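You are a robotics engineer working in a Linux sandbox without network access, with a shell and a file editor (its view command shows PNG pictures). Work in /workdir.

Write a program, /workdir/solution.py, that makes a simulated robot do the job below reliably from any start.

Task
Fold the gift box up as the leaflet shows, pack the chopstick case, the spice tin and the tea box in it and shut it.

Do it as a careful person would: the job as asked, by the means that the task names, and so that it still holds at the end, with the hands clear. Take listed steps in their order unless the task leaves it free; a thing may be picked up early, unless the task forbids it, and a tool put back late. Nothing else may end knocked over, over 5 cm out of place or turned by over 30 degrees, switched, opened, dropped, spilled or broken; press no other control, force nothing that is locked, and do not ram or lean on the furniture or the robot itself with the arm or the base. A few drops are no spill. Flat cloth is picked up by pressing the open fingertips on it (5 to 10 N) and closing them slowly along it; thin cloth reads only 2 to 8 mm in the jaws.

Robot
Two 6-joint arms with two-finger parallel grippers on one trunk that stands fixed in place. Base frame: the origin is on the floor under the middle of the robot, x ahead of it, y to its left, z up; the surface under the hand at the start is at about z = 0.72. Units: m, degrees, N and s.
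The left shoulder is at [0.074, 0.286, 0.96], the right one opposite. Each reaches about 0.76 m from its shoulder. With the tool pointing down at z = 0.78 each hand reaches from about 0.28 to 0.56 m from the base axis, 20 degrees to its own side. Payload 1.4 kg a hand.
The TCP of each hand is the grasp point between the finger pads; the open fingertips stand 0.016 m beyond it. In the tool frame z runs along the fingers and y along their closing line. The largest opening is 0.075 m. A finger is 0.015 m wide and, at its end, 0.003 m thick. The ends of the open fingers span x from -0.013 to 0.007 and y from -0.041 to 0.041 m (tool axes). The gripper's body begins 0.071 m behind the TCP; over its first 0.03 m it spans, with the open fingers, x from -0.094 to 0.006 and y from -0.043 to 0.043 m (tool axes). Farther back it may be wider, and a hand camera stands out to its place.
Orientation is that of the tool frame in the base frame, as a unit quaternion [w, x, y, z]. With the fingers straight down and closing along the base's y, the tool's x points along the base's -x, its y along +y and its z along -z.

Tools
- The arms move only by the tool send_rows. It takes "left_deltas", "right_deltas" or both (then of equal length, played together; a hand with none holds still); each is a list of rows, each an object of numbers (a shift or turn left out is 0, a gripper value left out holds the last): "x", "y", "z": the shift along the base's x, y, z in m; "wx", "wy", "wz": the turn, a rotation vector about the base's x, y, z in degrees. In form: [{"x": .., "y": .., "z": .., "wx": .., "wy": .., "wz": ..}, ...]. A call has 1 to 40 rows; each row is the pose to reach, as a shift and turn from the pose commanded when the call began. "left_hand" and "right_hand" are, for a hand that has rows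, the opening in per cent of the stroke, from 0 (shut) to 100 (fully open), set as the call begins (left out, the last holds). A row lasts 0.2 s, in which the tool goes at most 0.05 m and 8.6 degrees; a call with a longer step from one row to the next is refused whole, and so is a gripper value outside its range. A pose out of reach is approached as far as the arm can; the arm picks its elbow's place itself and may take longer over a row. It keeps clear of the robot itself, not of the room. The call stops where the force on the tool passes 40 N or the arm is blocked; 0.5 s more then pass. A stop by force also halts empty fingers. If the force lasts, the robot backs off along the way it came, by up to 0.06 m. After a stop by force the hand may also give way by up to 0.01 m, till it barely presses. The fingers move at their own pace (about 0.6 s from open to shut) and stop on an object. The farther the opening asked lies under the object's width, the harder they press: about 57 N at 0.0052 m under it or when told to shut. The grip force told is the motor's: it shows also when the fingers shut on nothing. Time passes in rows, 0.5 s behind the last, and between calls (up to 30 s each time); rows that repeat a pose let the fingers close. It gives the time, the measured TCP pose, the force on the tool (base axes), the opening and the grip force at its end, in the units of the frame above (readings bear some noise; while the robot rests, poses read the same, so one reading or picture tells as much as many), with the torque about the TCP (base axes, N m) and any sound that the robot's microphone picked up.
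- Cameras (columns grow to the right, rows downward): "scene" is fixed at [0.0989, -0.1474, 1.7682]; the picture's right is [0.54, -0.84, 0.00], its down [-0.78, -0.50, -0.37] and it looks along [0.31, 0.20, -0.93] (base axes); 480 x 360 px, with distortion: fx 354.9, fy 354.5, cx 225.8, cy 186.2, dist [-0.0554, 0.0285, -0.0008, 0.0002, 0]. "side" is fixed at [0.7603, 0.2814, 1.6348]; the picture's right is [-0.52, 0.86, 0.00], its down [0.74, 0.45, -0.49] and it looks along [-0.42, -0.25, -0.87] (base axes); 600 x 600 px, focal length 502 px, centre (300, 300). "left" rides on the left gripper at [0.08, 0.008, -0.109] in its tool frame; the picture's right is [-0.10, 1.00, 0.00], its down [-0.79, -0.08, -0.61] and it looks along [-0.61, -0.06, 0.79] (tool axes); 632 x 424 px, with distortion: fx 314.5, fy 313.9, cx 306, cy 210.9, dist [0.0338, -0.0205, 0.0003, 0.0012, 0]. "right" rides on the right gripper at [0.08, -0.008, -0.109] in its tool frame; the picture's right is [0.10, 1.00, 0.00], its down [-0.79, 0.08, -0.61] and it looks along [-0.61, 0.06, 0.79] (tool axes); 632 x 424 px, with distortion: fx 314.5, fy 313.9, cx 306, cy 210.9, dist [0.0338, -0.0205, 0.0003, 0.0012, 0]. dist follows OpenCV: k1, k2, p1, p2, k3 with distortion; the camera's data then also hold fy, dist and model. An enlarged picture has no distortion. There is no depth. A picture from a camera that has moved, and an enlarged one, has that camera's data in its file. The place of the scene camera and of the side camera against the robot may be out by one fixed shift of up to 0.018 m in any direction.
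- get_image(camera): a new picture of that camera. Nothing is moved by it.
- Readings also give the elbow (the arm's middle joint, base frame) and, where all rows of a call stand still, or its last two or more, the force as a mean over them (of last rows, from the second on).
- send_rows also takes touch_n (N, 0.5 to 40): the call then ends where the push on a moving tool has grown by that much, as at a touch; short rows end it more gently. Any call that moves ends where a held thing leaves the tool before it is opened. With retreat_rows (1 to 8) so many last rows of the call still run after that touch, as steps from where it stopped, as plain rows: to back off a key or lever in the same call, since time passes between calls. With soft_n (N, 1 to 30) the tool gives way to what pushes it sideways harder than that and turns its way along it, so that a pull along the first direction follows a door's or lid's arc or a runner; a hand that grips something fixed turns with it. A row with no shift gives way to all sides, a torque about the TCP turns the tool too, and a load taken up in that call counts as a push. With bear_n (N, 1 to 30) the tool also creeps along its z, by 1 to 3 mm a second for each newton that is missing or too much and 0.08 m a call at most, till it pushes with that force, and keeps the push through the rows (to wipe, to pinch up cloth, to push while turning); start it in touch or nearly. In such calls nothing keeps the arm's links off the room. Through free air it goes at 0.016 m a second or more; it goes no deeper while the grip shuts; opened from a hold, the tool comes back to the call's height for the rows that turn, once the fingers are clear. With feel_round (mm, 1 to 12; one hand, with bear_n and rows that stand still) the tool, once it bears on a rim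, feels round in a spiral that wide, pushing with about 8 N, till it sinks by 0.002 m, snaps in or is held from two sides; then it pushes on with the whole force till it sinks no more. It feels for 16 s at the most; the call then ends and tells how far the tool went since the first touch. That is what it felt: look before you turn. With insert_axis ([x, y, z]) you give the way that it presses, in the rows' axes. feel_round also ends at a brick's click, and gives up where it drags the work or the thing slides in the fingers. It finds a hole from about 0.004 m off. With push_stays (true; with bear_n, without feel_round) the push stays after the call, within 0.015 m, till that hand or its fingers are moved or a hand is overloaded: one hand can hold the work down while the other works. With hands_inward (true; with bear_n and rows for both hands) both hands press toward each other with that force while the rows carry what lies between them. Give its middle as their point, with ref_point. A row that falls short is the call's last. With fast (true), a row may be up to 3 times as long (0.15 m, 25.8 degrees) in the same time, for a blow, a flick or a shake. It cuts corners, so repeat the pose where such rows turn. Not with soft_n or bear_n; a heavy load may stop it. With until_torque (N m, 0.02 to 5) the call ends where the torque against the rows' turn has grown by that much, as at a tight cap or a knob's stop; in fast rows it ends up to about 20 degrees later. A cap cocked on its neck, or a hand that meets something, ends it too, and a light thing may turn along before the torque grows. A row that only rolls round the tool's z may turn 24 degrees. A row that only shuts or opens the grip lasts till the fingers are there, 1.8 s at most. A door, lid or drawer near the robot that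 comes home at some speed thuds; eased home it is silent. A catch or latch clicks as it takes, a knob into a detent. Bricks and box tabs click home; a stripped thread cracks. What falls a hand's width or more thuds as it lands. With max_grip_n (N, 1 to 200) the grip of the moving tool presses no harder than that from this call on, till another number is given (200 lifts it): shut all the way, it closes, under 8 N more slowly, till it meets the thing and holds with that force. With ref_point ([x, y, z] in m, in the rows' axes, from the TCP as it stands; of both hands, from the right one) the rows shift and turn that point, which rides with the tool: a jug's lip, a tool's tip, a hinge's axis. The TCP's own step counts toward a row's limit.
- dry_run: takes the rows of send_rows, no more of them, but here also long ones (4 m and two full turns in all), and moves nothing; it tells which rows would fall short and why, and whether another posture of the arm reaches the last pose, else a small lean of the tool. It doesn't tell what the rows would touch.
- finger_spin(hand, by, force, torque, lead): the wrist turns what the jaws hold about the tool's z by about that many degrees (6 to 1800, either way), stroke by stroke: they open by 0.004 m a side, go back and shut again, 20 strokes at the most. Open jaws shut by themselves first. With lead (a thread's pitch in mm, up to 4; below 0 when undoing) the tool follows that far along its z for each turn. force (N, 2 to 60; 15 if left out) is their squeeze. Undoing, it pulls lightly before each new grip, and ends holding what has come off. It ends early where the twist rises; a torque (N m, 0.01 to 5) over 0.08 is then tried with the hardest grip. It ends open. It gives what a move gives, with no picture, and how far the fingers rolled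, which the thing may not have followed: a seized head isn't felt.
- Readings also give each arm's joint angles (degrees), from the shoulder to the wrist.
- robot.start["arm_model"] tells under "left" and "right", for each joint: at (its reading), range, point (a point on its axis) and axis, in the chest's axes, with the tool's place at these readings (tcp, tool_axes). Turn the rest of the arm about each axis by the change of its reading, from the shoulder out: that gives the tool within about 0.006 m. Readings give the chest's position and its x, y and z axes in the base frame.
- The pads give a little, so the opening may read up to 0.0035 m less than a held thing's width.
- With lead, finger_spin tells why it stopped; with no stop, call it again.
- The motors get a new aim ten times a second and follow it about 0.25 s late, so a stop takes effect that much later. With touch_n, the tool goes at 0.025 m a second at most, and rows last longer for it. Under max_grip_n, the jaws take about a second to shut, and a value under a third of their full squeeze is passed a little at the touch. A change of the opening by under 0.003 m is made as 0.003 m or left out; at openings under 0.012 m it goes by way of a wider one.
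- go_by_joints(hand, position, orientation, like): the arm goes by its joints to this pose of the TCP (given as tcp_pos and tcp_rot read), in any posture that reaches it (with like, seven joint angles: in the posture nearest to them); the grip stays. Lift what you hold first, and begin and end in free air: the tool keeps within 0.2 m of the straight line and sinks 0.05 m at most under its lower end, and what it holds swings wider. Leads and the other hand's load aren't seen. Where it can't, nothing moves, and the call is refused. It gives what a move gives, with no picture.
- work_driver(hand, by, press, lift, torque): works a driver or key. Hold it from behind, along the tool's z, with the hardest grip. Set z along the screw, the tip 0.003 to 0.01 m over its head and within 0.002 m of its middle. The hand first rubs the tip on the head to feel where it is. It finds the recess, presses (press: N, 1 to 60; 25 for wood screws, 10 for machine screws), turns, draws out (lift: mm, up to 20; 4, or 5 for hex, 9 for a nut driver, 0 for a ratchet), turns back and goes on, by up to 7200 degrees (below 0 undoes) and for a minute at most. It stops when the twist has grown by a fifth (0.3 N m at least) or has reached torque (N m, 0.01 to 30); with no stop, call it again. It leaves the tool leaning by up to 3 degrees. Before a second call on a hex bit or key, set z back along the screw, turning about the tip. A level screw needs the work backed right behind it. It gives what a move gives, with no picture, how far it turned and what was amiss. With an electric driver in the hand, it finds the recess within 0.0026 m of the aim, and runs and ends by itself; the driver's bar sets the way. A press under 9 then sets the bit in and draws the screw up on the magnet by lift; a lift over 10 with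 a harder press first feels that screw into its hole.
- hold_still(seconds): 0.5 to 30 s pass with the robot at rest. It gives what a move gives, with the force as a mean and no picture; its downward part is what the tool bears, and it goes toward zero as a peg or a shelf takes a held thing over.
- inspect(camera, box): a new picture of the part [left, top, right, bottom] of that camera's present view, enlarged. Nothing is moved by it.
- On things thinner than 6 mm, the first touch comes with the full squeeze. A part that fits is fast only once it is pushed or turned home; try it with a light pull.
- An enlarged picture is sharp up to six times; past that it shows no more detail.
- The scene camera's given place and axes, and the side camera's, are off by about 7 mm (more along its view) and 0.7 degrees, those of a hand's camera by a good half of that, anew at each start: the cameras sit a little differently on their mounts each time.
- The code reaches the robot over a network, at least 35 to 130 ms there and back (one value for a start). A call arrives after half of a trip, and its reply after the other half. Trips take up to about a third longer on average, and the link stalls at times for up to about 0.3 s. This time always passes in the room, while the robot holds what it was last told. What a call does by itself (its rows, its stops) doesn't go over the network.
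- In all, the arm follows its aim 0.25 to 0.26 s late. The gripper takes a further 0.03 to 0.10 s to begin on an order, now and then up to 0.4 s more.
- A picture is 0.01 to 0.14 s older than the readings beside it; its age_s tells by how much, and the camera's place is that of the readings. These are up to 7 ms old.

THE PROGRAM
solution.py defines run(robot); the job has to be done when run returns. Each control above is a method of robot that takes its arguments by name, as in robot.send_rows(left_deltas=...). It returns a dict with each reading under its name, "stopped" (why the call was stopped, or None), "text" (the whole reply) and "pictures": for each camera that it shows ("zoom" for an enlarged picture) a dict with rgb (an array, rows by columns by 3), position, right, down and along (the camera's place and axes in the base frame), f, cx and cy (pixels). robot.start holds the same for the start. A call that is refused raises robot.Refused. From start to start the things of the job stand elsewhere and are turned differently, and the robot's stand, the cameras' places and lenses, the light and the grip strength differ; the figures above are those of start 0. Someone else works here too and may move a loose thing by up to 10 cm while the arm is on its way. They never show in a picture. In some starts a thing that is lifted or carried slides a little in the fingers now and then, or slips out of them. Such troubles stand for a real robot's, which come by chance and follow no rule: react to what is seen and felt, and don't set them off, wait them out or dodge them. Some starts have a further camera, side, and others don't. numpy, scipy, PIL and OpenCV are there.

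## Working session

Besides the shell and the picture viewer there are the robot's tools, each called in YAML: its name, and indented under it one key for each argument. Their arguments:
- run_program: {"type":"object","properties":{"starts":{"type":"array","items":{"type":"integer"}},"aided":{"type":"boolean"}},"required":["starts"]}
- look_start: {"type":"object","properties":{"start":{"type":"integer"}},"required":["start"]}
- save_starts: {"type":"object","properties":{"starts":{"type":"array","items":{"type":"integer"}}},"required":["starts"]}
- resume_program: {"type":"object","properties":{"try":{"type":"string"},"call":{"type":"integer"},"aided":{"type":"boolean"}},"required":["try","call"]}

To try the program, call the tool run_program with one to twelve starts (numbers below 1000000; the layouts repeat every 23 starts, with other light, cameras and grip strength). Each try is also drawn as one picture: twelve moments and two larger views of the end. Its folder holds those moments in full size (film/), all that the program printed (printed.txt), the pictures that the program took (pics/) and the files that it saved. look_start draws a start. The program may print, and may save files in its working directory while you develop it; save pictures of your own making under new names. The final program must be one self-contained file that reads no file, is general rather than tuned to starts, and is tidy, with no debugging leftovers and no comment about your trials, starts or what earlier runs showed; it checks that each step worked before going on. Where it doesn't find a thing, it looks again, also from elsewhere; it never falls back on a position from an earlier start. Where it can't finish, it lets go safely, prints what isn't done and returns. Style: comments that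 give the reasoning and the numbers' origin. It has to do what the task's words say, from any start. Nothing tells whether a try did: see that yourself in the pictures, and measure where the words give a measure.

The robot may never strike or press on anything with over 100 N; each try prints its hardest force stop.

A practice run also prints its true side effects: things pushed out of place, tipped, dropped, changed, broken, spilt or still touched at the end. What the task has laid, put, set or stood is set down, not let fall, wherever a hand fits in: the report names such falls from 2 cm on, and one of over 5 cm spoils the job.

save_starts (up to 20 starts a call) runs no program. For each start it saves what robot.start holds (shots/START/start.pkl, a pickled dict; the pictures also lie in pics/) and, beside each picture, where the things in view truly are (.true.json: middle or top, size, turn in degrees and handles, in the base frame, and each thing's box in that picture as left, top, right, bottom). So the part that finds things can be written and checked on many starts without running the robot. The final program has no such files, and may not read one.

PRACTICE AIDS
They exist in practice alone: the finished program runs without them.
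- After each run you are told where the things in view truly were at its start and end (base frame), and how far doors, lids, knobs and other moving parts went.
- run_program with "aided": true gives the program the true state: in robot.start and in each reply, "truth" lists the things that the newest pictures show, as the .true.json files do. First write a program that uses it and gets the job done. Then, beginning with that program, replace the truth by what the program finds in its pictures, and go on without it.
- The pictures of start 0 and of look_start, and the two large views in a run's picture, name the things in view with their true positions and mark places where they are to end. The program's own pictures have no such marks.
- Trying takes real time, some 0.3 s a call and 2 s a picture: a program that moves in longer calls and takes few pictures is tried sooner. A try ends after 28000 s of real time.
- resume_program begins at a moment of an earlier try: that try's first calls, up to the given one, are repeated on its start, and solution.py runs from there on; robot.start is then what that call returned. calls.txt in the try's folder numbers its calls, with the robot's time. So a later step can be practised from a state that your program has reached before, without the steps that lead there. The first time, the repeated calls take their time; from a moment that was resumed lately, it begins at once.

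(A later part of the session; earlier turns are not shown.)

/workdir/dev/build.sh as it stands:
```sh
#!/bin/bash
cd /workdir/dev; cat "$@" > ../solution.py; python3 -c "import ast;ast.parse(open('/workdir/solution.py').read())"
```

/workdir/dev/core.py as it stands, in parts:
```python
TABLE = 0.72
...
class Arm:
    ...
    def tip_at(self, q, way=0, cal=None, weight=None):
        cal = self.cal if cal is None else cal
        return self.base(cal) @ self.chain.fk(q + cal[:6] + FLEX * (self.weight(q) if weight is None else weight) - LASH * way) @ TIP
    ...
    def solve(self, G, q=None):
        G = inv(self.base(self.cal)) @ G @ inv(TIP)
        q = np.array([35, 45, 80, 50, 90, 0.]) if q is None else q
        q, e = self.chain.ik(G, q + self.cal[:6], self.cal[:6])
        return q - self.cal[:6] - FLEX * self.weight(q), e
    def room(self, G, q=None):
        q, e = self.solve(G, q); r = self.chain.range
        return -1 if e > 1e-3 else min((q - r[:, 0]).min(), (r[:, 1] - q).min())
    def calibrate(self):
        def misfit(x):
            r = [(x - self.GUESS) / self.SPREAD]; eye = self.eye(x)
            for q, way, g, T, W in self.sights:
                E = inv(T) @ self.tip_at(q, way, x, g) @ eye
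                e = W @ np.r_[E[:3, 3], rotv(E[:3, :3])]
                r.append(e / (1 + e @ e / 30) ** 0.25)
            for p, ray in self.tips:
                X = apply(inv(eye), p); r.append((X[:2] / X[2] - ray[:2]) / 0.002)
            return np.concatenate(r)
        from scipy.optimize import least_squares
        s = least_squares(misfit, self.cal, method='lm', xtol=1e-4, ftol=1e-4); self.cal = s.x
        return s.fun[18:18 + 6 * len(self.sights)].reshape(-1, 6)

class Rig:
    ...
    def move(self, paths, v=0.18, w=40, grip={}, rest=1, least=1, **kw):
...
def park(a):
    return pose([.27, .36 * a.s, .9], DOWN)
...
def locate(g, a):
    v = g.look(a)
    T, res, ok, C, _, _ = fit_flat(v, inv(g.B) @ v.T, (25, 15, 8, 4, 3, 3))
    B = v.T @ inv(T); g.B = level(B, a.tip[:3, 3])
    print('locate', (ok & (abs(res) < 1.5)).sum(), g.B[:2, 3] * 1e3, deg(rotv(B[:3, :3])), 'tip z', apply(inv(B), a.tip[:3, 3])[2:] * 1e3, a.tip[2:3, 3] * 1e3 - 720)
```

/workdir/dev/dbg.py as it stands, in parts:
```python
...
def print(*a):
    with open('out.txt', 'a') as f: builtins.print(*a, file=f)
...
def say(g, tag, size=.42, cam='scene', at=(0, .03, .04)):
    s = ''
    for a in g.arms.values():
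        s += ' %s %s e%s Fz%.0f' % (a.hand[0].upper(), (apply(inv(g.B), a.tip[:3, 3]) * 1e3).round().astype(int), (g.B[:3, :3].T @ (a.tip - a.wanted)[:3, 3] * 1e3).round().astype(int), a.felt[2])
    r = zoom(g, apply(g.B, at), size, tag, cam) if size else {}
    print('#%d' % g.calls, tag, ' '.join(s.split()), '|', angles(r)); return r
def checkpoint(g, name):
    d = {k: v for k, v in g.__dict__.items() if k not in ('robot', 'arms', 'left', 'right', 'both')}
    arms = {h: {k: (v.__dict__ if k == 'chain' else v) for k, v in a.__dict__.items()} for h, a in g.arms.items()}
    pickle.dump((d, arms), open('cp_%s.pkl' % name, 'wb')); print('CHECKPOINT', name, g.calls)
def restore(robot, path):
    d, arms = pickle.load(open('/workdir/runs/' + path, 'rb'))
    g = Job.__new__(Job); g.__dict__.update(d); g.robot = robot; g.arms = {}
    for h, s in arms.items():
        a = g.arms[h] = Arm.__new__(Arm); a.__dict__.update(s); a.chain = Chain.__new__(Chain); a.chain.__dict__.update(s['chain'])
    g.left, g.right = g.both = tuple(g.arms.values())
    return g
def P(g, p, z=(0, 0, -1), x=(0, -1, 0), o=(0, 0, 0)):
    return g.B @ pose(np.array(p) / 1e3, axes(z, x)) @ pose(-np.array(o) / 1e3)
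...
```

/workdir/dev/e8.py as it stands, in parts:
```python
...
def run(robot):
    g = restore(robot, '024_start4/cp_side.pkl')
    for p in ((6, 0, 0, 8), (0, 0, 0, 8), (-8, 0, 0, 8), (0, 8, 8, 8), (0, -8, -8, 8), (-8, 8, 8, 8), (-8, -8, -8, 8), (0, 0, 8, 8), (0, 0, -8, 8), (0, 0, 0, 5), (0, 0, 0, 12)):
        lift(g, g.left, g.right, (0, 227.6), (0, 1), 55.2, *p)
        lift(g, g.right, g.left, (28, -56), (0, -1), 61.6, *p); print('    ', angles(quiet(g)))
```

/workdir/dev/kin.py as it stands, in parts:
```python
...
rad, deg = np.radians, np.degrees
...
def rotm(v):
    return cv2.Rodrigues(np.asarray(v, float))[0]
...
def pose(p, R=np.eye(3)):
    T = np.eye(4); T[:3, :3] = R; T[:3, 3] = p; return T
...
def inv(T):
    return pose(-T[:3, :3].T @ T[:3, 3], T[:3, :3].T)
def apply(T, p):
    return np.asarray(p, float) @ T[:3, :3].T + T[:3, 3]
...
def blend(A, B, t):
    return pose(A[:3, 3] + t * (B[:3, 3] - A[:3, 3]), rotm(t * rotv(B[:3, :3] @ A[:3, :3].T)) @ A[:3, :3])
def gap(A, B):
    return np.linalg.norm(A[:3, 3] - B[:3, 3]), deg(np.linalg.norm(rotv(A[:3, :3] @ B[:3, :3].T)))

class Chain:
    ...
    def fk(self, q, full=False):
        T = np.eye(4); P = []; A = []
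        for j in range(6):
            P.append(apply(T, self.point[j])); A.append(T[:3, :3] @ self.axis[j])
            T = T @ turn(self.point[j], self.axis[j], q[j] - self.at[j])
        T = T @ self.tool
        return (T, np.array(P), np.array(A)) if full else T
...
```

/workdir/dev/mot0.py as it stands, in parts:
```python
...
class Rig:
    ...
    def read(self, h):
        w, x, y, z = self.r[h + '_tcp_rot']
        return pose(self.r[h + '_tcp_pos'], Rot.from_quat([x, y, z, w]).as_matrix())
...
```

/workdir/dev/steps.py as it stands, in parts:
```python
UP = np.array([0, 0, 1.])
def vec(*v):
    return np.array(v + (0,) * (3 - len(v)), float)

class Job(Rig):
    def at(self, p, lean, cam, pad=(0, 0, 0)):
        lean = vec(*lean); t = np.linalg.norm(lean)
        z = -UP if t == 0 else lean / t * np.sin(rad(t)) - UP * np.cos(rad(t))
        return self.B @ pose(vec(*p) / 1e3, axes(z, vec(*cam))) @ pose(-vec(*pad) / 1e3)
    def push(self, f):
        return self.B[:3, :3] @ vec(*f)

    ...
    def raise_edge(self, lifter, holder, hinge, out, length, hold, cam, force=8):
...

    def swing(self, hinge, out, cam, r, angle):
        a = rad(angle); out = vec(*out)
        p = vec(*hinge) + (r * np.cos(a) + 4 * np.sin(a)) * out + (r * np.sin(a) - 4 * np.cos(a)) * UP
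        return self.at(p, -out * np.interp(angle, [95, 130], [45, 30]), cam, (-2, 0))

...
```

resume_program:
  try: "024_start4"
  call: 60
  aided: true

```text
start 4: the program ran to its end; ended at 171 s after 47 calls; force stops 0; side effects: none; picture: runs/035_start4/film.png
truly, at the start (base frame, m): gift box middle [0.332, 0.069, 0.721], turned -90.0 degrees; chopstick case middle [0.431, 0.337, 0.728], turned 170.0 degrees; gift box inside top [0.336, 0.069, 0.722], turned -90.0 degrees; spice tin middle [0.288, -0.252, 0.729], turned 9.0 degrees; tea box middle [0.471, -0.228, 0.729], turned 17.0 degrees; gift box right inner wall middle [0.332, -0.119, 0.721], turned to 0.0 degrees (shut 90.0, open 0.0); gift box right wall top middle [0.332, -0.087, 0.721], turned to 0.0 degrees (shut 90.0, open 0.0); gift box right outer wall middle [0.332, -0.053, 0.721], turned to -0.0 degrees (shut 90.0, open 0.0); gift box left outer wall middle [0.333, 0.191, 0.721], turned to -0.0 degrees (shut 90.0, open 0.0); gift box left back ear middle [0.418, 0.182, 0.721], turned to 0.0 degrees (shut 90.0, open 0.0); gift box back wall middle [0.419, 0.068, 0.721], turned to -0.0 degrees (shut 90.0, open 0.0); gift box right front ear middle [0.247, -0.044, 0.721], turned to -0.0 degrees (shut 90.0, open 0.0); gift box left wall top middle [0.333, 0.224, 0.721], turned to 0.0 degrees (shut 90.0, open 0.0); gift box right back ear middle [0.417, -0.045, 0.721], turned to 0.0 degrees (shut 90.0, open 0.0); gift box left front ear middle [0.247, 0.182, 0.721], turned to -0.0 degrees (shut 90.0, open 0.0); gift box front wall middle [0.246, 0.069, 0.721], turned to 0.0 degrees (shut 90.0, open 0.0)
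truly, at the end (base frame, m): gift box middle [0.385, -0.124, 0.721], turned -7.0 degrees; chopstick case middle [0.431, 0.337, 0.728], turned 170.0 degrees; gift box inside top [0.385, -0.12, 0.722], turned -7.0 degrees; spice tin middle [0.288, -0.252, 0.729], turned 9.0 degrees; tea box middle [0.472, -0.229, 0.729], turned 15.0 degrees; gift box front wall middle [0.378, -0.184, 0.751], turned to 81.5 degrees (shut 90.0, open 0.0); gift box right front ear middle [0.49, -0.196, 0.75], turned to 1.5 degrees (shut 90.0, open 0.0); gift box left front ear middle [0.265, -0.171, 0.75], turned to -1.0 degrees (shut 90.0, open 0.0); gift box tuck flap middle [0.403, 0.032, 0.89], turned to 21.4 degrees (shut 90.0, open 0.0); gift box lid middle [0.4, 0.0, 0.815], turned to 11.7 degrees (shut 90.0, open 0.0); gift box right outer wall middle [0.506, -0.138, 0.721], turned to 0.0 degrees (shut 90.0, open 0.0); gift box left lid wing middle [0.295, 0.013, 0.816], turned to 0.1 degrees (shut 90.0, open 0.0); gift box back wall middle [0.394, -0.048, 0.744], turned to 48.1 degrees (shut 90.0, open 0.0); gift box left outer wall middle [0.264, -0.109, 0.721], turned to 0.1 degrees (shut 90.0, open 0.0); gift box right lid wing middle [0.505, -0.011, 0.816], turned to 0.1 degrees (shut 90.0, open 0.0); gift box right wall top middle [0.539, -0.142, 0.721], turned to -0.1 degrees (shut 90.0, open 0.0)
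truly, parts that move: gift box right inner wall turns from 90 (shut) to 0 (open) degrees: 0 at the start, 0 to 0.1 on the way, 0.1 at the end; gift box right wall top turns from 90 (shut) to 0 (open) degrees: 0 at the start, -0.1 to 0 on the way, -0.1 at the end; gift box right outer wall turns from 90 (shut) to 0 (open) degrees: -0 at the start, -0 to -0 on the way, 0 at the end; gift box left outer wall turns from 90 (shut) to 0 (open) degrees: -0 at the start, -0 to 0.1 on the way, 0.1 at the end; gift box left back ear turns from 90 (shut) to 0 (open) degrees: 0 at the start, 0 to 0 on the way, 0 at the end; gift box back wall turns from 90 (shut) to 0 (open) degrees: -0 at the start, -0 to 109.1 on the way, 48.1 at the end; gift box right front ear turns from 90 (shut) to 0 (open) degrees: -0 at the start, -4.4 to 1.6 on the way, 1.5 at the end; gift box left wall top turns from 90 (shut) to 0 (open) degrees: 0 at the start, 0 to 0 on the way, -0 at the end
```

```bash
cd /workdir; dev/last 4 400 front held under up left over free | cut -c1-200
```

```text
035_start4
#62 locate  | box 391 -31 -3 tilt 0
#67 lifted -0 L [ 2 265 43] e[-2 -2 -4] Fz-2 R [ -4 148 -3] e[-4 0 -5] Fz12 | tf=55 | box 391 -29 -3 tilt 0
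#71 locate  | box 391 -29 -3 tilt 0
#76 lifted 10 L [27 20 -3] e[-1 -4 -5] Fz13 R [ 31 -75 48] e[-1 24 -4] Fz-2 | fw=6 | box 392 -37 -3 tilt 0
#79 locate fw=6 | box 392 -33 -3 tilt 0
#84 lifted 1 L [28 20 -2] e[ 0 -4 -5] Fz13 R [ 30 -96 46] e[-2 3 -6] Fz-1 | fw=58 | box 394 -39 -3 tilt 0
#86 locate fw=26 | box 394 -39 -3 tilt 0
#89 front L [28 29 -2] e[ 3 -1 -4] Fz6 R [ 24 -20 30] e[ 1 -2 0] Fz6 | fw=140 lfe=-4 rfe=-4 | box 394 -39 -3 tilt 0
#91 front L [ 2 314 48] e[ 1 4 -2] Fz2 R [ 24 -20 28] e[ 1 -2 -2] Fz5 | fw=142 lfe=-4 rfe=-4 tf=24 | box 394 -39 -3 tilt 0
#93 locate fw=82 lfe=-1 rfe=-1 tf=24 | box 394 -30 -2 tilt 0
#96 held L [ 3 305 49] e[ 0 4 -1] Fz2 R [ 1 8 -1] e[ 2 -7 -3] Fz14 | fw=79 lfe=-1 rfe=-1 tf=24 | box 395 -29 -3 tilt 0
#98 under L [ -2 262 33] e[0 4 1] Fz-2 R [ 1 8 -1] e[ 1 -6 -3] Fz15 | bw=1 fw=79 lfe=-1 lid=4 rfe=-1 tf=39 | box 395 -29 -3 tilt 0
#100 up L [ 1 43 45] e[ 2 7 -1] Fz2 R [ 1 8 -1] e[ 1 -7 -3] Fz14 | bw=109 fw=79 lfe=-1 rfe=-1 | box 395 -29 -3 tilt 0
#102 left L [-3 40 44] e[-1 5 -3] Fz2 R [ -1 -183 89] e[-1 -3 -1] Fz-4 | bw=55 fw=82 lfe=-1 lid=11 rfe=-1 tf=21 | box 383 -104 -8 tilt 0
#104 over L [-4 23 19] e[ -2 7 -12] Fz2 R [ -1 -182 89] e[-1 -2 -1] Fz-3 | bw=54 fw=82 lfe=-1 lid=12 rfe=2 tf=21 | box 385 -124 -7 tilt 0
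#106 free L [ 0 180 59] e[ 0 0 -1] Fz1 R [ -1 -182 89] e[-1 -2 -1] Fz-4 | bw=48 fw=82 lfe=-1 lid=12 rfe=2 tf=21 | box 385 -124 -7 tilt 0
#107 locate bw=48 fw=82 lfe=-1 lid=12 rfe=2 tf=21 | box 385 -124 -7 tilt 0
CHECKPOINT walls 107
```

View /workdir/dev/t.png

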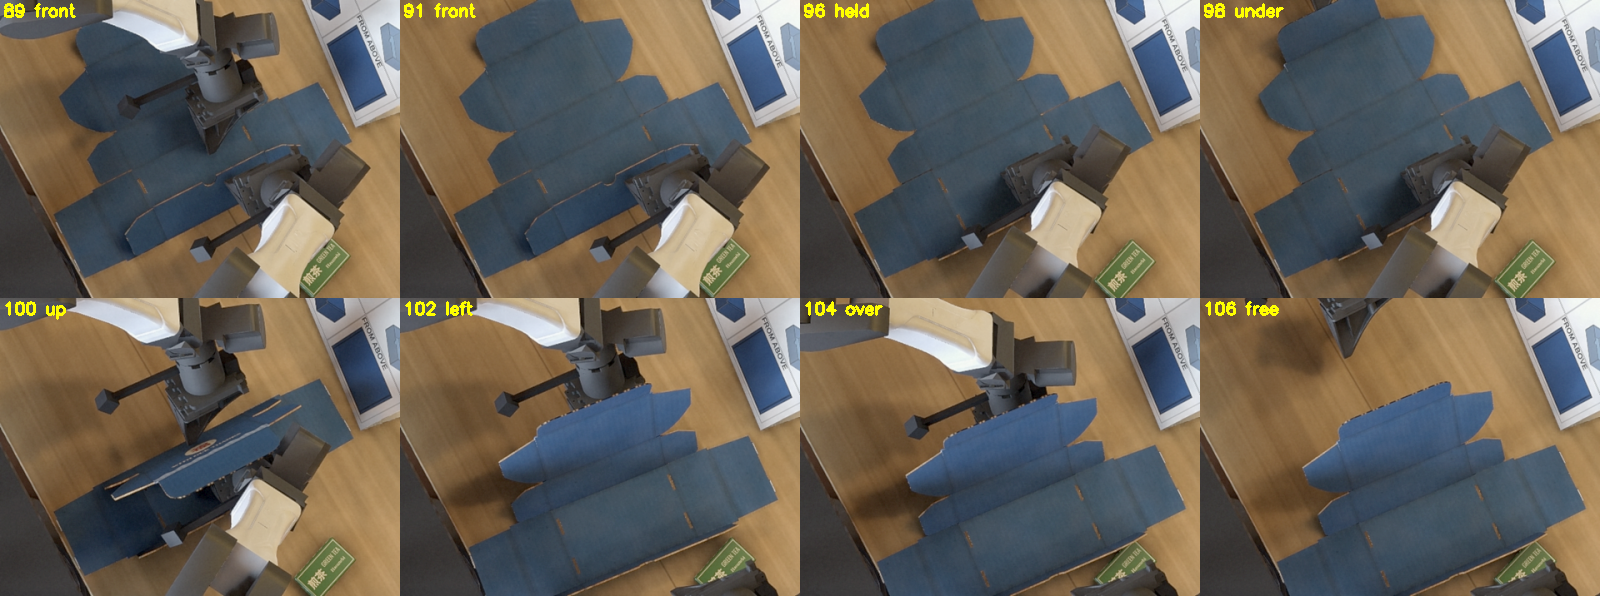

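```bash
cd /workdir/dev; python3 - <<'E'
s=open('steps.py').read()
a=s.index("    def swing")
s=s[:a]+'''    def swing(self, hinge, out, cam, r, angle, lean=45):
        a = rad(angle); out = vec(*out)
        p = vec(*hinge) + (r * np.cos(a) + 4 * np.sin(a)) * out + (r * np.sin(a) - 4 * np.cos(a)) * UP
        return self.at(p, -out * lean, cam, (-2, 0))

    def edges(self):
        s = np.sign(self.B[1, 1]); lid, front = self.both[::int(s)]; cam = (-s, 0)
        self.raise_edge(lid, front, (0, 227.6), (0, 1), 55.2, ((0, 143), (0, 40), cam), cam)
        self.move({front: [front.wanted, pose(.04 * UP) @ front.wanted]})
        self.raise_edge(front, lid, (28 * s, -56), (0, -1), 61.6, ((28 * s, 29), (0, -40), cam), cam); self.locate()
        checkpoint(self, 'edges')
    def walls(self):
        s = np.sign(self.B[1, 1]); lid, front = self.both[::int(s)]; cam = (-s, 0)
        wall = lambda r, a: self.swing((20 * s, -56), (0, -1), cam, r, a, np.interp(a, [95, 130], [45, 38]))
        back = lambda r, a: self.swing((20 * s, 56), (0, 1), cam, r, a, np.interp(a, [95, 130], [45, 35]))
        self.move({front: self.at((20 * s, -140, 40), (0, 45), cam)})
        self.move({front: [wall(80, 8), wall(52, 12)] + [wall(50, a) for a in range(25, 146, 20)] + [(wall(50, 145), -7 * UP)]}, v=.08)
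        self.move({lid: [lid.wanted, pose(.07 * UP) @ lid.wanted, self.at((20 * s, 310, 50), (0, -45), cam)]}); say(self, 'front')
        self.move({lid: [back(250, 2.6), back(208, 3), back(208, 10), back(208, 25)]}, v=.08); say(self, 'under')
        self.move({lid: [back(*m) for m in ((208, 38), (206, 50), (195, 64), (170, 78), (120, 88), (52, 92), (52, 110))]}, v=.12); say(self, 'up')
        self.move({lid: [back(52, 128), back(52, 145), (back(52, 145), -7 * UP)]}, v=.05, rest=30); say(self, 'over')
        self.move({lid: [back(52, a) for a in (145, 130, 115, 100, 85)] + [self.at((0, 180, 60), (0, -45), cam)]}, v=.08); say(self, 'free')
        self.move({front: [wall(50, a) for a in (145, 130, 115, 100, 85)] + [self.at((0, -110, 70), (0, 40), cam)]}, v=.08); say(self, 'free'); self.locate()
        checkpoint(self, 'walls')

    def shift(self, goal):
        for attempt in range(4):
            d, an = gap(self.B, goal)
            if d < .012 and an < 4: return
            options = []
            for a in self.both:
                for side in (-1, 1):
                    G = inv(self.B) @ self.at((25 * side, -56, 42), (0, 0), (side, 0)); track = []; q = None
                    for t in np.linspace(0, 1, 11):
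                        B = blend(self.B, goal, t); T = B @ G
                        if a.room(T) < 8 or apply(inv(B), a.chain.point[0])[1] > 0 or apply(T, (.11, 0, 0))[0] < .17: break
                        track.append(T)
                    options.append((len(track), a.room(track[-1]) if track else 0, a, track, G))
            n, _, a, track, G = max(options, key=lambda o: o[:2]); print('shift', a.hand, n)
            other = self.both[a is self.left]
            self.move({a: [pose(.05 * UP) @ a.wanted, pose(.045 * UP) @ track[0]], other: [pose([0, .05 * other.s, .03]) @ other.wanted, park(other)]}, grip={a: .045})
            self.move({a: track[0]}, v=.08)
            self.move({a: track[0]}, grip={a: 0}, rest=6, max_grip_n=12); say(self, 'grip')
            self.move({a: track}, v=.1, w=30)
            self.move({a: track[-1]}, grip={a: .03}, rest=3)
            self.move({a: pose(.05 * UP) @ track[-1]}); self.B = track[-1] @ inv(G); say(self, 'shifted'); self.locate()
'''
open('steps.py','w').write(s)
E
cat > e7.py <<'E'
Job.locate = true_locate
def run(robot):
    g = restore(robot, '024_start4/cp_side.pkl')
    g.edges(); g.walls(); g.shift(pose([.37, 0, TABLE], rotm(-np.pi / 2 * UP))); checkpoint(g, 'away')
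E
./build.sh kin.py vis0.py core.py steps.py dbg.py e7.py; rm t.png
```

```text
(no output)
```

resume_program:
  try: "024_start4"
  call: 60
  aided: true

```text
start 4: the program crashed; ended at 175 s after 50 calls; force stops 0; side effects: none; picture: runs/036_start4/film.png
truly, at the start (base frame, m): gift box middle [0.332, 0.069, 0.721], turned -90.0 degrees; chopstick case middle [0.431, 0.337, 0.728], turned 170.0 degrees; gift box inside top [0.336, 0.069, 0.722], turned -90.0 degrees; spice tin middle [0.288, -0.252, 0.729], turned 9.0 degrees; tea box middle [0.471, -0.228, 0.729], turned 17.0 degrees; gift box right inner wall middle [0.332, -0.119, 0.721], turned to 0.0 degrees (shut 90.0, open 0.0); gift box right wall top middle [0.332, -0.087, 0.721], turned to 0.0 degrees (shut 90.0, open 0.0); gift box right outer wall middle [0.332, -0.053, 0.721], turned to -0.0 degrees (shut 90.0, open 0.0); gift box left outer wall middle [0.333, 0.191, 0.721], turned to -0.0 degrees (shut 90.0, open 0.0); gift box left back ear middle [0.418, 0.182, 0.721], turned to 0.0 degrees (shut 90.0, open 0.0); gift box back wall middle [0.419, 0.068, 0.721], turned to -0.0 degrees (shut 90.0, open 0.0); gift box right front ear middle [0.247, -0.044, 0.721], turned to -0.0 degrees (shut 90.0, open 0.0); gift box left wall top middle [0.333, 0.224, 0.721], turned to 0.0 degrees (shut 90.0, open 0.0); gift box right back ear middle [0.417, -0.045, 0.721], turned to 0.0 degrees (shut 90.0, open 0.0); gift box left front ear middle [0.247, 0.182, 0.721], turned to -0.0 degrees (shut 90.0, open 0.0); gift box front wall middle [0.246, 0.069, 0.721], turned to 0.0 degrees (shut 90.0, open 0.0)
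truly, at the end (base frame, m): gift box middle [0.381, -0.007, 0.721], turned -63.0 degrees; chopstick case middle [0.431, 0.337, 0.728], turned 170.0 degrees; gift box inside top [0.385, -0.005, 0.722], turned -63.0 degrees; spice tin middle [0.288, -0.252, 0.729], turned 9.0 degrees; tea box middle [0.422, -0.266, 0.729], turned 50.0 degrees; gift box front wall middle [0.33, -0.033, 0.752], turned to 86.7 degrees (shut 90.0, open 0.0); gift box left front ear middle [0.279, 0.068, 0.75], turned to -0.7 degrees (shut 90.0, open 0.0); gift box back wall middle [0.438, 0.022, 0.751], turned to 75.6 degrees (shut 90.0, open 0.0); gift box lid middle [0.462, 0.034, 0.833], turned to -6.0 degrees (shut 90.0, open 0.0); gift box left outer wall middle [0.326, 0.102, 0.721], turned to 0.0 degrees (shut 90.0, open 0.0); gift box right front ear middle [0.381, -0.134, 0.75], turned to -0.7 degrees (shut 90.0, open 0.0); gift box left lid wing middle [0.415, 0.129, 0.834], turned to 0.1 degrees (shut 90.0, open 0.0); gift box left back ear middle [0.387, 0.123, 0.749], turned to -1.0 degrees (shut 90.0, open 0.0); gift box left wall top middle [0.311, 0.132, 0.721], turned to -0.0 degrees (shut 90.0, open 0.0); gift box tuck flap middle [0.478, 0.042, 0.912], turned to 22.0 degrees (shut 90.0, open 0.0); gift box right outer wall middle [0.436, -0.115, 0.721], turned to 0.0 degrees (shut 90.0, open 0.0)
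truly, parts that move: gift box right inner wall turns from 90 (shut) to 0 (open) degrees: 0 at the start, 0 to 0.1 on the way, 0.1 at the end; gift box right wall top turns from 90 (shut) to 0 (open) degrees: 0 at the start, -0.1 to 0 on the way, -0.1 at the end; gift box right outer wall turns from 90 (shut) to 0 (open) degrees: -0 at the start, -0 to 0.4 on the way, 0 at the end; gift box left outer wall turns from 90 (shut) to 0 (open) degrees: -0 at the start, -0 to -0 on the way, 0 at the end; gift box left back ear turns from 90 (shut) to 0 (open) degrees: 0 at the start, -4.4 to 0 on the way, -1 at the end; gift box back wall turns from 90 (shut) to 0 (open) degrees: -0 at the start, -0 to 141.4 on the way, 75.6 at the end; gift box right front ear turns from 90 (shut) to 0 (open) degrees: -0 at the start, -9 to -0 on the way, -0.7 at the end; gift box left wall top turns from 90 (shut) to 0 (open) degrees: 0 at the start, 0 to 0 on the way, -0 at the end
Traceback (most recent call last):
  File "solution.py", line 488, in run
    g.edges(); g.walls(); g.shift(pose([.37, 0, TABLE], rotm(-np.pi / 2 * UP))); checkpoint(g, 'away')
                          ~~~~~~~^^^^^^^^^^^^^^^^^^^^^^^^^^^^^^^^^^^^^^^^^^^^^^
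  File "solution.py", line 423, in shift
    self.move({a: [pose(.05 * UP) @ a.wanted, pose(.045 * UP) @ track[0]], other: [pose([0, .05 * other.s, .03]) @ other.wanted, park(other)]}, grip={a: .045})
    ~~~~~~~~~^^^^^^^^^^^^^^^^^^^^^^^^^^^^^^^^^^^^^^^^^^^^^^^^^^^^^^^^^^^^^^^^^^^^^^^^^^^^^^^^^^^^^^^^^^^^^^^^^^^^^^^^^^^^^^^^^^^^^^^^^^^^^^^^^^^^^^^^^^^^^^^^^^
  File "solution.py", line 242, in move
    if e > 3e-3: raise RuntimeError(('unreachable', a.hand, i, e, q))
                 ^^^^^^^^^^^^^^^^^^^^^^^^^^^^^^^^^^^^^^^^^^^^^^^^^^^^
RuntimeError: ('unreachable', 'right', 3, np.float64(0.003769849586991447), array([ 43.6,  22.2, 102.1,  53.6,  90.2, 118. ]))
```

```bash
cd /workdir; dev/last 4 400 under up over free grip shifted | cut -c1-200
```

```text
036_start4
#62 locate  | box 391 -31 -3 tilt 0
#67 lifted -0 L [ 2 264 43] e[-2 -2 -3] Fz0 R [ -4 147 -3] e[-4 -1 -5] Fz13 | tf=55 | box 391 -29 -3 tilt 0
#71 locate  | box 391 -29 -3 tilt 0
#76 lifted 12 L [27 19 -3] e[-1 -5 -5] Fz12 R [ 30 -74 47] e[-2 24 -5] Fz-2 | fw=5 | box 392 -37 -3 tilt 0
#79 locate fw=5 | box 392 -33 -3 tilt 0
#84 lifted 1 L [28 20 -2] e[ 0 -4 -4] Fz13 R [ 29 -99 45] e[-3 0 -6] Fz-1 | fw=56 | box 394 -40 -3 tilt 0
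#86 locate fw=25 | box 394 -40 -3 tilt 0
CHECKPOINT edges 86
#90 front L [ 21 314 48] e[ 1 4 -2] Fz2 R [ 16 -23 21] e[ -2 -6 -10] Fz7 | fw=144 lfe=-7 rfe=-7 tf=25 | box 394 -40 -3 tilt 0
#92 under L [ 19 248 83] e[ 1 1 -1] Fz-2 R [ 16 -24 21] e[ -1 -6 -11] Fz7 | bw=12 fw=145 lfe=-8 lid=9 rfe=-8 tf=32 | box 394 -40 -3 tilt 0
#94 up L [18 45 48] e[ 0 3 -2] Fz1 R [ 17 -24 21] e[ -1 -6 -11] Fz7 | bw=105 fw=145 lfe=-8 rfe=-9 tf=25 | box 394 -40 -3 tilt 0
#96 over L [22 19 30] e[ 4 3 -3] Fz7 R [ 17 -24 21] e[ -1 -6 -11] Fz6 | bw=141 fw=145 lbe=-4 lfe=-9 lid=-20 rbe=-4 rfe=-9 rlw=-3 tf=19 | box 394 -40 -3 tilt 0
#98 free L [ -2 181 59] e[-3 1 -1] Fz-3 R [ 17 -24 21] e[ -1 -6 -11] Fz7 | bw=78 fw=145 lfe=-9 lid=-6 rbe=-1 rfe=-9 tf=22 | box 394 -40 -3 tilt 0
#100 free L [ -2 180 59] e[-3 0 -1] Fz-3 R [ -1 -112 68] e[-1 -2 -2] Fz-3 | bw=77 fw=87 lbe=-1 lfe=-1 lid=-6 rbe=-1 rfe=-1 rlw=-1 tf=22 | box 396 -24 -1 tilt 0
#101 locate bw=77 fw=87 lbe=-1 lfe=-1 lid=-6 rbe=-1 rfe=-1 rlw=-1 tf=22 | box 396 -24 -1 tilt 0
CHECKPOINT walls 101
shift right 8
#105 grip L [-134 382 182] e[0 1 2] Fz1 R [-26 -56 43] e[-1 0 1] Fz1 | bw=77 fw=87 lbe=-1 lfe=-1 lid=-6 rfe=-1 | box 396 -24 -1 tilt 0
#109 shifted L [-377 69 182] e[-1 1 2] Fz1 R [-26 -52 98] e[-1 4 6] Fz-1 | bw=76 fw=87 lbe=-1 lfe=-1 lid=-6 rfe=-1 tf=22 | box 381 -7 -63 tilt 0
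#110 locate bw=76 fw=87 lbe=-1 lfe=-1 lid=-6 rfe=-1 tf=22 | box 381 -7 -63 tilt 0
shift right 11
```

View /workdir/dev/t.png

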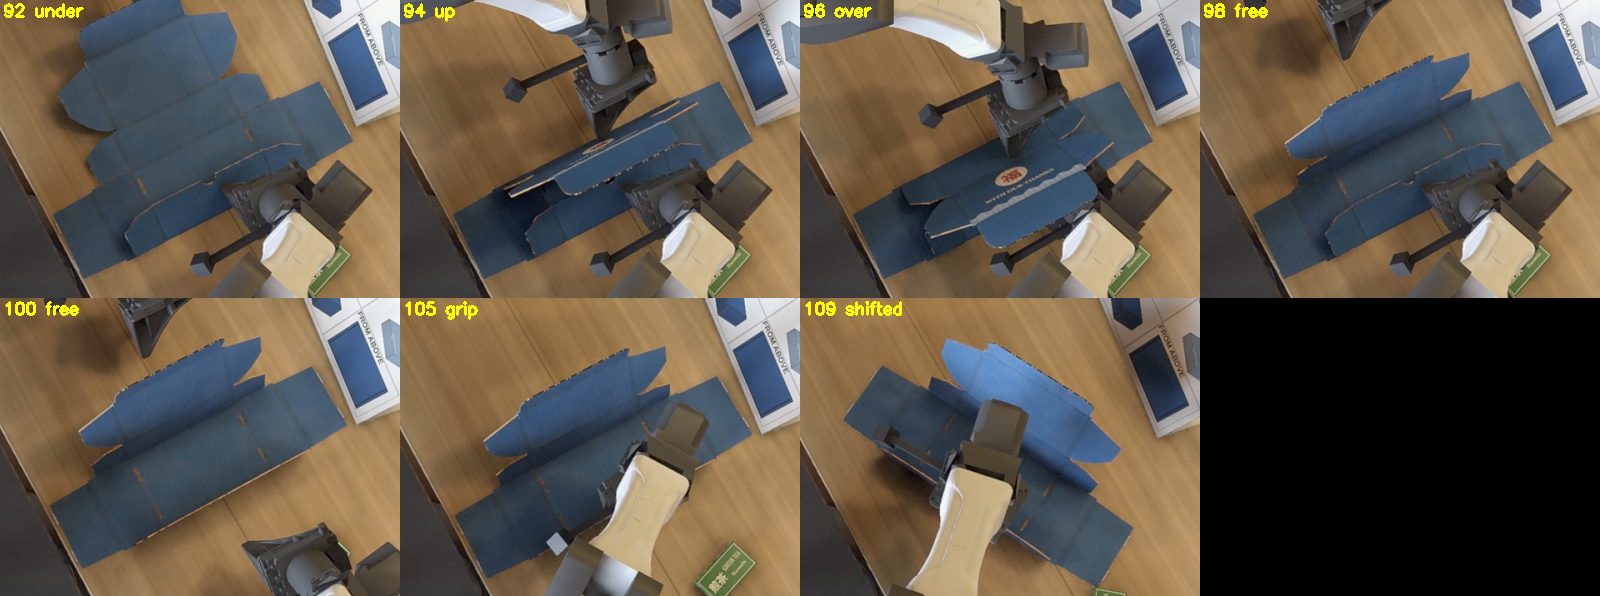

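```bash
cd /workdir/dev; cat > off.py <<'E'
import os
os.chdir('/workdir/dev')
for f in 'kin.py vis0.py core.py steps.py dbg.py'.split(): exec(open(f).read())
print = builtins.print
E
python3 - <<'E'
exec(open('/workdir/dev/off.py').read())
g=restore(None,'036_start4/cp_walls.pkl')
a=g.left
for t in (0,.5,1):
    g2=blend(g.B,pose([.37,0,TABLE],rotm(-np.pi/2*UP)),t)
    T=g2@inv(g.B)@g.at((-25,-56,42),(0,0),(-1,0)); q,e=a.solve(T); _,P,A=a.chain.fk(q,True)
    print(q,e,apply(inv(g2),P[2:])*1e3)
print(apply(inv(T),P[2:])*1e3, a.chain.range)
E
cat vis0.py
```

```text
[46.6 81.2 17.9 86.3 92.  44.6] 0.0008148868560459484 [[-146.1  116.7  280.4]
 [  30.9  -62.   301. ]
 [  53.6  -85.   223.7]
 [  24.6  -54.   192.3]]
[50.1 58.5 63.3 63.8 92.   3.8] 3.866034306141037e-05 [[-204.8  -32.2  377.9]
 [  34.5  -50.9  300. ]
 [  66.4  -53.4  222.5]
 [  24.   -48.9  191.3]]
[ 50.4  45.   89.3  51.4  92.  -40.3] 1.5585618790026486e-05 [[-140.9 -178.2  426.7]
 [  26.4  -39.6  298.5]
 [  51.   -19.3  220.9]
 [  17.3  -45.6  189.8]]
[[ 115.9 -122.2 -384.7]
 [ -51.4   16.4 -256.5]
 [ -76.    36.7 -178.9]
 [ -42.3   10.4 -147.8]] [[-148.  173.]
 [ -88.  118.]
 [  18.  175.]
 [ -88.   88.]
 [   2.  178.]
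 [-118.  118.]]

from scipy import ndimage
HALF = [(0, -107), (5, -108.2), (9, -111.7), (11, -117.6), (88.4, -117.6), (88.4, -115.8), (116, -114), (140, -100.3), (140, -63), (137, -58.7), (88.4, -58.5), (88.4, -56), (152.7, -56.6), (152.7, -53.7),
        (157.6, -53.7), (218, -50.5), (218, 50.5), (157.6, 53.7), (152.7, 53.7), (152.7, 56.6), (88.4, 56), (88.4, 58.5), (137, 58.7), (140, 63), (140, 100.3), (116, 114), (88.4, 115.8), (88.4, 117.9), (82.6, 117.9),
        (82.6, 119.5), (95, 122.3), (102.8, 126.4), (109.6, 131.5), (117.5, 139.4), (124.6, 148.3), (131, 157), (136, 166), (136, 203), (82.6, 222), (82.6, 227.6), (78.6, 227.6), (78.6, 261), (76.9, 269.3), (72.2, 276.4), (65, 281.1), (56.6, 282.8), (0, 282.8)]
OUTLINE = np.array(HALF + [(-x, y) for x, y in HALF[-2:0:-1]]) / 1e3
def outline_samples(step=0.004):
    P = []; N = []
    for a, b in zip(OUTLINE, np.roll(OUTLINE, -1, 0)):
        L = np.linalg.norm(b - a); t = (b - a) / L
        if L < 0.005: continue
        n = max(1, int(L / step))
        for i in range(n):
            p = a + t * L * (i + .5) / n
            if abs(p[0]) < .143 and .05 < abs(p[1]) < .062: continue
            P.append([*p, 0.0016]); N.append([t[1], -t[0], 0])
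    return np.array(P), np.array(N)
class View:
    def __init__(self, pic):
        self.rgb = pic['rgb']; self.h, self.w = self.rgb.shape[:2]
        U, _, V = np.linalg.svd(np.column_stack([pic['right'], pic['down'], pic['along']]))
        self.T = pose(pic['position'], U @ V)
        self.f = np.array([pic['f'], pic.get('fy', pic['f'])]); self.c = np.array([pic['cx'], pic['cy']]) - 0.5
        self.dist = np.asarray(pic.get('dist', np.zeros(5)), float)
        im = cv2.GaussianBlur(self.rgb.astype('f4'), (0, 0), 0.8)
        self.blue = (im[..., 2] - im[..., 0]) / (im[..., 2] + im[..., 0] + 8)
        self.red = im[..., 0] - 0.5 * im[..., 2]
    def project(self, P, T=None):
        X = apply(inv(self.T if T is None else T), P); z = np.maximum(X[..., 2], 1e-3)
        x = X[..., 0] / z; y = X[..., 1] / z; r = np.minimum(x * x + y * y, 2); k1, k2, p1, p2, _ = self.dist
        k = 1 + k1 * r + k2 * r * r
        return np.stack([x * k + 2 * p1 * x * y + p2 * (r + 2 * x * x), y * k + p1 * (r + 2 * y * y) + 2 * p2 * x * y], -1) * self.f + self.c
    def rays(self, uv):
        K = np.array([[self.f[0], 0, self.c[0]], [0, self.f[1], self.c[1]], [0, 0, 1]])
        n = cv2.undistortPoints(np.asarray(uv, float).reshape(-1, 1, 2), K, self.dist).reshape(-1, 2)
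        return np.c_[n, np.ones(len(n))]
    def at(self, im, uv, fill=0):
        return ndimage.map_coordinates(im, [uv[..., 1], uv[..., 0]], order=1, cval=fill)
    def find_edges(self, uv, n, reach):
        s = np.arange(-reach - 3, reach + 3.1, 0.5); line = uv[:, None] + s[None, :, None] * n[:, None]
        b = self.at(self.blue, line); r = self.at(self.red, line)
        ok = (b[:, :-12] > 0.08) & (b[:, 12:] < -0.15)
        g = r[:, 7:-5] - r[:, 5:-7]; s = s[6:-6]
        score = g * ok * (1 - 0.5 * (s / reach) ** 2)
        i = np.clip(score.argmax(1), 1, len(s) - 2); k = np.arange(len(i))
        a, m, c = g[k, i - 1], g[k, i], g[k, i + 1]
        return s[i] + 0.5 * np.clip((a - c) / np.minimum(2 * (a - 2 * m + c), -1e-6), -1, 1), score.max(1) > 1
def fit_flat(v, T, reaches=(50, 40, 25, 15, 8, 4, 3, 3)):
    """T: camera in box frame"""
    P0, N = outline_samples()
    for reach in reaches:
        P = P0.copy(); P[:, 2] = np.where(((T[:3, 3] - P) * N).sum(1) > 0, 0.0008, .0016)
        uv = v.project(P, T); t = v.project(P + np.cross([0, 0, 1], N) * 1e-3, T) - uv
        n = t[:, ::-1] * [1, -1] / (np.linalg.norm(t, axis=1)[:, None] + 1e-9)
        n *= np.sign((n * (v.project(P + N * 1e-3, T) - uv)).sum(1))[:, None]
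        d, ok = v.find_edges(uv, n, reach)
        step = lambda x: T @ pose(x[:3], rotm(x[3:]))
        J = np.stack([((v.project(P, step(e * 1e-5)) - uv) * n).sum(1) / 1e-5 for e in np.eye(6)], 1)
        x = np.zeros(6); sg = max(reach / 4, 0.7)
        for _ in range(8):
            w = ok / (1 + ((d - J @ x) / sg) ** 2) ** (1 if reach > 20 else 2) / sg ** 2
            H = J.T @ (J * w[:, None]) + np.diag([1 / .005 ** 2] * 3 + [1 / .03 ** 2] * 3)
            x = np.linalg.solve(H, J.T @ (w * d))
        T = step(x)
    res = d - J @ x
    return T, res, ok, np.linalg.inv(H), (v.project(P + N * 1e-3, T) - v.project(P, T)), n
def find_tip(wood, uv, side):
    """apex of the finger's silhouette near pixel uv; wood: float image, >0 on wood"""
    u, v = int(uv[0]), int(uv[1]); k = 4
    w = cv2.resize(wood[v - 40:v + 50, u - 45:u + 45], None, fx=k, fy=k, interpolation=cv2.INTER_CUBIC)
    m = cv2.morphologyEx((w < 0).astype('u1'), cv2.MORPH_OPEN, cv2.getStructuringElement(cv2.MORPH_ELLIPSE, (13, 13)))
    n, lab = cv2.connectedComponents(m)
    c = np.bincount(lab[-1], minlength=2); c[0] = 0
    y, x = np.nonzero(lab == max(1, c.argmax()))
    if len(y) == 0 or y.min() < 20: return None
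    top = y < y.min() + 2 * k
    width = (y == y.min() + 15 * k).sum() / k
    if not 11 < width < 21: return None
    return np.array([u - 45 + (x[top].mean() + .5) / k - .5, v - 40 + y.min() / k - .5])
def woodness(v):
    im = cv2.GaussianBlur(v.rgb.astype('f4'), (0, 0), 0.7); d = im[..., 0] - im[..., 2]
    near = cv2.GaussianBlur(cv2.dilate(d, np.ones((15, 15))), (0, 0), 2)
    return d - np.maximum(0.4 * near, 15)
```

```bash
cd /workdir/dev; python3 - <<'E'
s=open('core.py').read()
s=s.replace("    def calibrate(self):","""    def route(self, goal, start=None):
        start = self.wanted if start is None else start
        q0, q1 = self.solve(start, self.goal)[0], self.solve(goal)[0]; out = [start]
        for t in np.linspace(0, 1, int(abs(q1 - q0).max() / 24) + 2)[1:]:
            T = self.tip_at(q0 + t * (q1 - q0)); T[2, 3] = max(T[2, 3], min(start[2, 3], goal[2, 3])); out.append(T)
        return out
    def calibrate(self):""")
open('core.py','w').write(s)
s=open('steps.py').read()
s=s.replace("a.room(track[-1]) if track else 0","-abs(a.solve(track[0])[0] - a.q).max() if track else 0")
s=s.replace("""self.move({a: [pose(.05 * UP) @ a.wanted, pose(.045 * UP) @ track[0]], other: [pose([0, .05 * other.s, .03]) @ other.wanted, park(other)]}, grip={a: .045})""","""self.move({other: other.route(park(other))})
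            self.move({a: a.route(pose(.045 * UP) @ track[0], pose(.02 * UP) @ a.wanted)}, grip={a: .045})""")
s+='''
    def hold_base(self, a, x):
        spot = lambda z: self.at((x, 0, z), (-25 * np.sign(x), 0), (x, 0), (4, 0))
        self.move({a: a.route(spot(90)) + [spot(15)]}, grip={a: 0})
        self.move({a: [spot(2), (spot(2), -14 * UP)]}, v=.03)
    def rise(self, a, z):
        T = a.wanted; T[2, 3] = TABLE + z / 1e3
        return [a.wanted, T]
    def ears(self, s):
        a, holder = self.both[::-s]
        self.hold_base(holder, -52 * s); self.locate()
        for w in (-1, 1):
            def spot(angle, r=40, z=28):
                c, n = np.cos(rad(angle)), np.sin(rad(angle)); yaw = rad(np.interp(angle, [60, 150], [0, 20]))
                way = vec(-s * np.cos(yaw), w * np.sin(yaw))
                return self.at((s * (88.4 + r * c + 4 * n), w * (60 - r * n + 5 * c), z), 50 * way, -way)
            self.move({a: a.route(spot(-12, 80))}, grip={a: 0}); say(self, 'behind')
            self.move({a: [spot(d) for d in range(-25, 156, 20)]}, v=.08, rest=15); say(self, 'ear')
            self.move({a: [spot(d) for d in (135, 110, 85)] + [spot(30, 90)]}, v=.08); say(self, 'free')
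        self.move({holder: self.rise(holder, 90), a: self.rise(a, 90)})
        self.move({holder: pose(self.push((-.13 * s, 0))) @ holder.wanted})
'''
open('steps.py','w').write(s)
E
cat > e7.py <<'E'
Job.locate = true_locate
def run(robot):
    g = restore(robot, '036_start4/cp_walls.pkl')
    g.shift(pose([.37, 0, TABLE], rotm(-np.pi / 2 * UP))); checkpoint(g, 'away')
    g.move({a: a.route(park(a)) for a in g.both})
    g.ears(-1); g.ears(1); checkpoint(g, 'ears')
E
./build.sh kin.py vis0.py core.py steps.py dbg.py e7.py; rm t.png
```

```text
(no output)
```

resume_program:
  try: "036_start4"
  call: 101
  aided: true

```text
start 4: the program crashed; ended at 218 s after 31 calls; force stops 0; side effects: gift box flap is still touched; picture: runs/037_start4/film.png
truly, at the start (base frame, m): gift box middle [0.332, 0.069, 0.721], turned -90.0 degrees; chopstick case middle [0.431, 0.337, 0.728], turned 170.0 degrees; gift box inside top [0.336, 0.069, 0.722], turned -90.0 degrees; spice tin middle [0.288, -0.252, 0.729], turned 9.0 degrees; tea box middle [0.471, -0.228, 0.729], turned 17.0 degrees; gift box right inner wall middle [0.332, -0.119, 0.721], turned to 0.0 degrees (shut 90.0, open 0.0); gift box right wall top middle [0.332, -0.087, 0.721], turned to 0.0 degrees (shut 90.0, open 0.0); gift box right outer wall middle [0.332, -0.053, 0.721], turned to -0.0 degrees (shut 90.0, open 0.0); gift box left outer wall middle [0.333, 0.191, 0.721], turned to -0.0 degrees (shut 90.0, open 0.0); gift box left back ear middle [0.418, 0.182, 0.721], turned to 0.0 degrees (shut 90.0, open 0.0); gift box back wall middle [0.419, 0.068, 0.721], turned to -0.0 degrees (shut 90.0, open 0.0); gift box right front ear middle [0.247, -0.044, 0.721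], turned to -0.0 degrees (shut 90.0, open 0.0); gift box left wall top middle [0.333, 0.224, 0.721], turned to 0.0 degrees (shut 90.0, open 0.0); gift box right back ear middle [0.417, -0.045, 0.721], turned to 0.0 degrees (shut 90.0, open 0.0); gift box left front ear middle [0.247, 0.182, 0.721], turned to -0.0 degrees (shut 90.0, open 0.0); gift box front wall middle [0.246, 0.069, 0.721], turned to 0.0 degrees (shut 90.0, open 0.0)
truly, at the end (base frame, m): gift box middle [0.437, 0.271, 0.773], turned 1.0 degrees; chopstick case middle [0.431, 0.337, 0.728], turned 170.0 degrees; gift box inside top [0.437, 0.275, 0.775], turned 1.0 degrees; spice tin middle [0.217, -0.305, 0.729], turned 16.0 degrees; tea box middle [0.265, -0.416, 0.729], turned 32.0 degrees; gift box left lid wing middle [0.329, 0.36, 0.894], turned to -1.6 degrees (shut 90.0, open 0.0); gift box left back ear middle [0.323, 0.331, 0.81], turned to -1.0 degrees (shut 90.0, open 0.0); gift box lid middle [0.435, 0.361, 0.894], turned to -7.4 degrees (shut 90.0, open 0.0); gift box tuck flap middle [0.434, 0.383, 0.972], turned to 16.5 degrees (shut 90.0, open 0.0); gift box left wall top middle [0.282, 0.268, 0.773], turned to 0.3 degrees (shut 90.0, open 0.0); gift box left inner wall middle [0.249, 0.267, 0.773], turned to 0.2 degrees (shut 90.0, open 0.0); gift box left outer wall middle [0.315, 0.268, 0.773], turned to 0.7 degrees (shut 90.0, open 0.0); gift box back wall middle [0.436, 0.333, 0.812], turned to 66.7 degrees (shut 90.0, open 0.0); gift box left front ear middle [0.325, 0.207, 0.792], turned to 1.3 degrees (shut 90.0, open 0.0); gift box front wall middle [0.438, 0.209, 0.794], turned to 86.4 degrees (shut 90.0, open 0.0); gift box right lid wing middle [0.54, 0.364, 0.895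], turned to -1.1 degrees (shut 90.0, open 0.0)
truly, parts that move: gift box right inner wall turns from 90 (shut) to 0 (open) degrees: 0 at the start, 0 to 2.7 on the way, 1.3 at the end; gift box right wall top turns from 90 (shut) to 0 (open) degrees: 0 at the start, -0.1 to 3 on the way, 1.2 at the end; gift box right outer wall turns from 90 (shut) to 0 (open) degrees: -0 at the start, -0 to 1.8 on the way, 0.8 at the end; gift box left outer wall turns from 90 (shut) to 0 (open) degrees: -0 at the start, -4 to 0.7 on the way, 0.7 at the end; gift box left back ear turns from 90 (shut) to 0 (open) degrees: 0 at the start, -4.4 to 0 on the way, -1 at the end; gift box back wall turns from 90 (shut) to 0 (open) degrees: -0 at the start, -0 to 141.4 on the way, 66.7 at the end; gift box right front ear turns from 90 (shut) to 0 (open) degrees: -0 at the start, -9 to -0 on the way, -1.4 at the end; gift box left wall top turns from 90 (shut) to 0 (open) degrees: 0 at the start, 0 to 0.3 on the way, 0.3 at the end
Traceback (most recent call last):
  File "solution.py", line 516, in run
    g.shift(pose([.37, 0, TABLE], rotm(-np.pi / 2 * UP))); checkpoint(g, 'away')
    ~~~~~~~^^^^^^^^^^^^^^^^^^^^^^^^^^^^^^^^^^^^^^^^^^^^^^
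  File "solution.py", line 430, in shift
    self.move({a: a.route(pose(.045 * UP) @ track[0], pose(.02 * UP) @ a.wanted)}, grip={a: .045})
                                            ~~~~~^^^
IndexError: list index out of range
```

```bash
cd /workdir; dev/last 4 400 behind ear free | cut -c1-250
```

```text
037_start4
shift right 8
#106 grip L [-134 382 182] e[0 1 2] Fz2 R [-27 -56 42] e[-1 0 0] Fz1 | bw=77 fw=87 lbe=-1 lfe=-1 lid=-6 rfe=-1 | box 396 -24 -1 tilt 0
#110 shifted L [-377 69 182] e[0 1 2] Fz1 R [-26 -54 97] e[-1 2 5] Fz-2 | bw=76 fw=87 lbe=-1 lfe=-1 lid=-6 rfe=-1 tf=22 | box 382 -6 -63 tilt 0
#111 locate bw=76 fw=87 lbe=-1 lfe=-1 lid=-6 rfe=-1 tf=22 | box 382 -6 -63 tilt 0
shift left 11
#116 grip L [-19 -45 47] e[ 6 11 5] Fz3 R [ 266 -262 181] e[ 1 -2 1] Fz1 | bw=59 lbe=-1 llw=-8 low=-2 lid=-3 rfe=-1 riw=3 row=2 rwt=3 tf=53 | box 213 -206 -74 tilt 25
#120 shifted L [-14 -47 97] e[11 9 5] Fz-2 R [ 362 -101 181] e[ 2 -1 1] Fz2 | lbe=-1 llw=-2 lid=-6 rfe=-1 riw=1 rlw=-1 row=1 rwt=1 tf=29 | box 217 -191 -72 tilt 19
#121 locate lbe=-1 llw=-2 lid=-6 rfe=-1 riw=1 rlw=-1 row=1 rwt=1 tf=29 | box 217 -191 -72 tilt 19
shift right 11
   ! 123 ["right hand out of reach, approached as far as the arm can: row 15 (row 15: the arm would meet the robot's body; short by 0.007 m and 4.0 degrees)", 'stops so far: 1', "stopped in row 15 (right hand): the arm was blocked (arm near the robot
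   ! 124 ["right hand out of reach, approached as far as the arm can: row 1 (row 1: the arm would meet the robot's body; short by 0.004 m and 1.0 degrees)", 'stops so far: 1']
   ! 125 ['stops so far: 1']
#126 grip L [-509 223 181] e[-3 -1 1] Fz-1 R [ 46 -33 109] e[21 23 67] Fz1 | bw=67 fw=86 lbe=-1 lfe=1 llw=-2 low=1 lid=-7 rlw=-1 tf=16 | box 437 271 1 tilt 9
   ! 127 ['stops so far: 1']
   ! 128 ['stops so far: 1']
   ! 129 ['stops so far: 1']
#130 shifted L [-362 -101 181] e[-2 -2 1] Fz0 R [ 32 -22 161] e[ 6 34 69] Fz-0 | bw=67 fw=86 lbe=-1 lfe=1 llw=-2 low=1 lid=-7 rlw=-1 tf=16 | box 437 271 1 tilt 9
#131 locate bw=67 fw=86 lbe=-1 lfe=1 llw=-2 low=1 lid=-7 rlw=-1 tf=16 | box 437 271 1 tilt 9
shift left 0
   ! 132 ['stops so far: 1']Traceback (most recent call last):
  File "/workdir/dev/sheet.py", line 18, in <module>
    ims=[];L=[l for l in L if ok(l)];H=int(W*max(l['pic']['rgb'].shape[0]/l['pic']['rgb'].shape[1] for l in L))
                                             ~~~^^^^^^^^^^^^^^^^^^^^^^^^^^^^^^^^^^^^^^^^^^^^^^^^^^^^^^^^^^^^^^
ValueError: max() iterable argument is empty
```

View /workdir/dev/t.png

```text
The path /workdir/dev/t.png does not exist. Please provide a valid path.
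```

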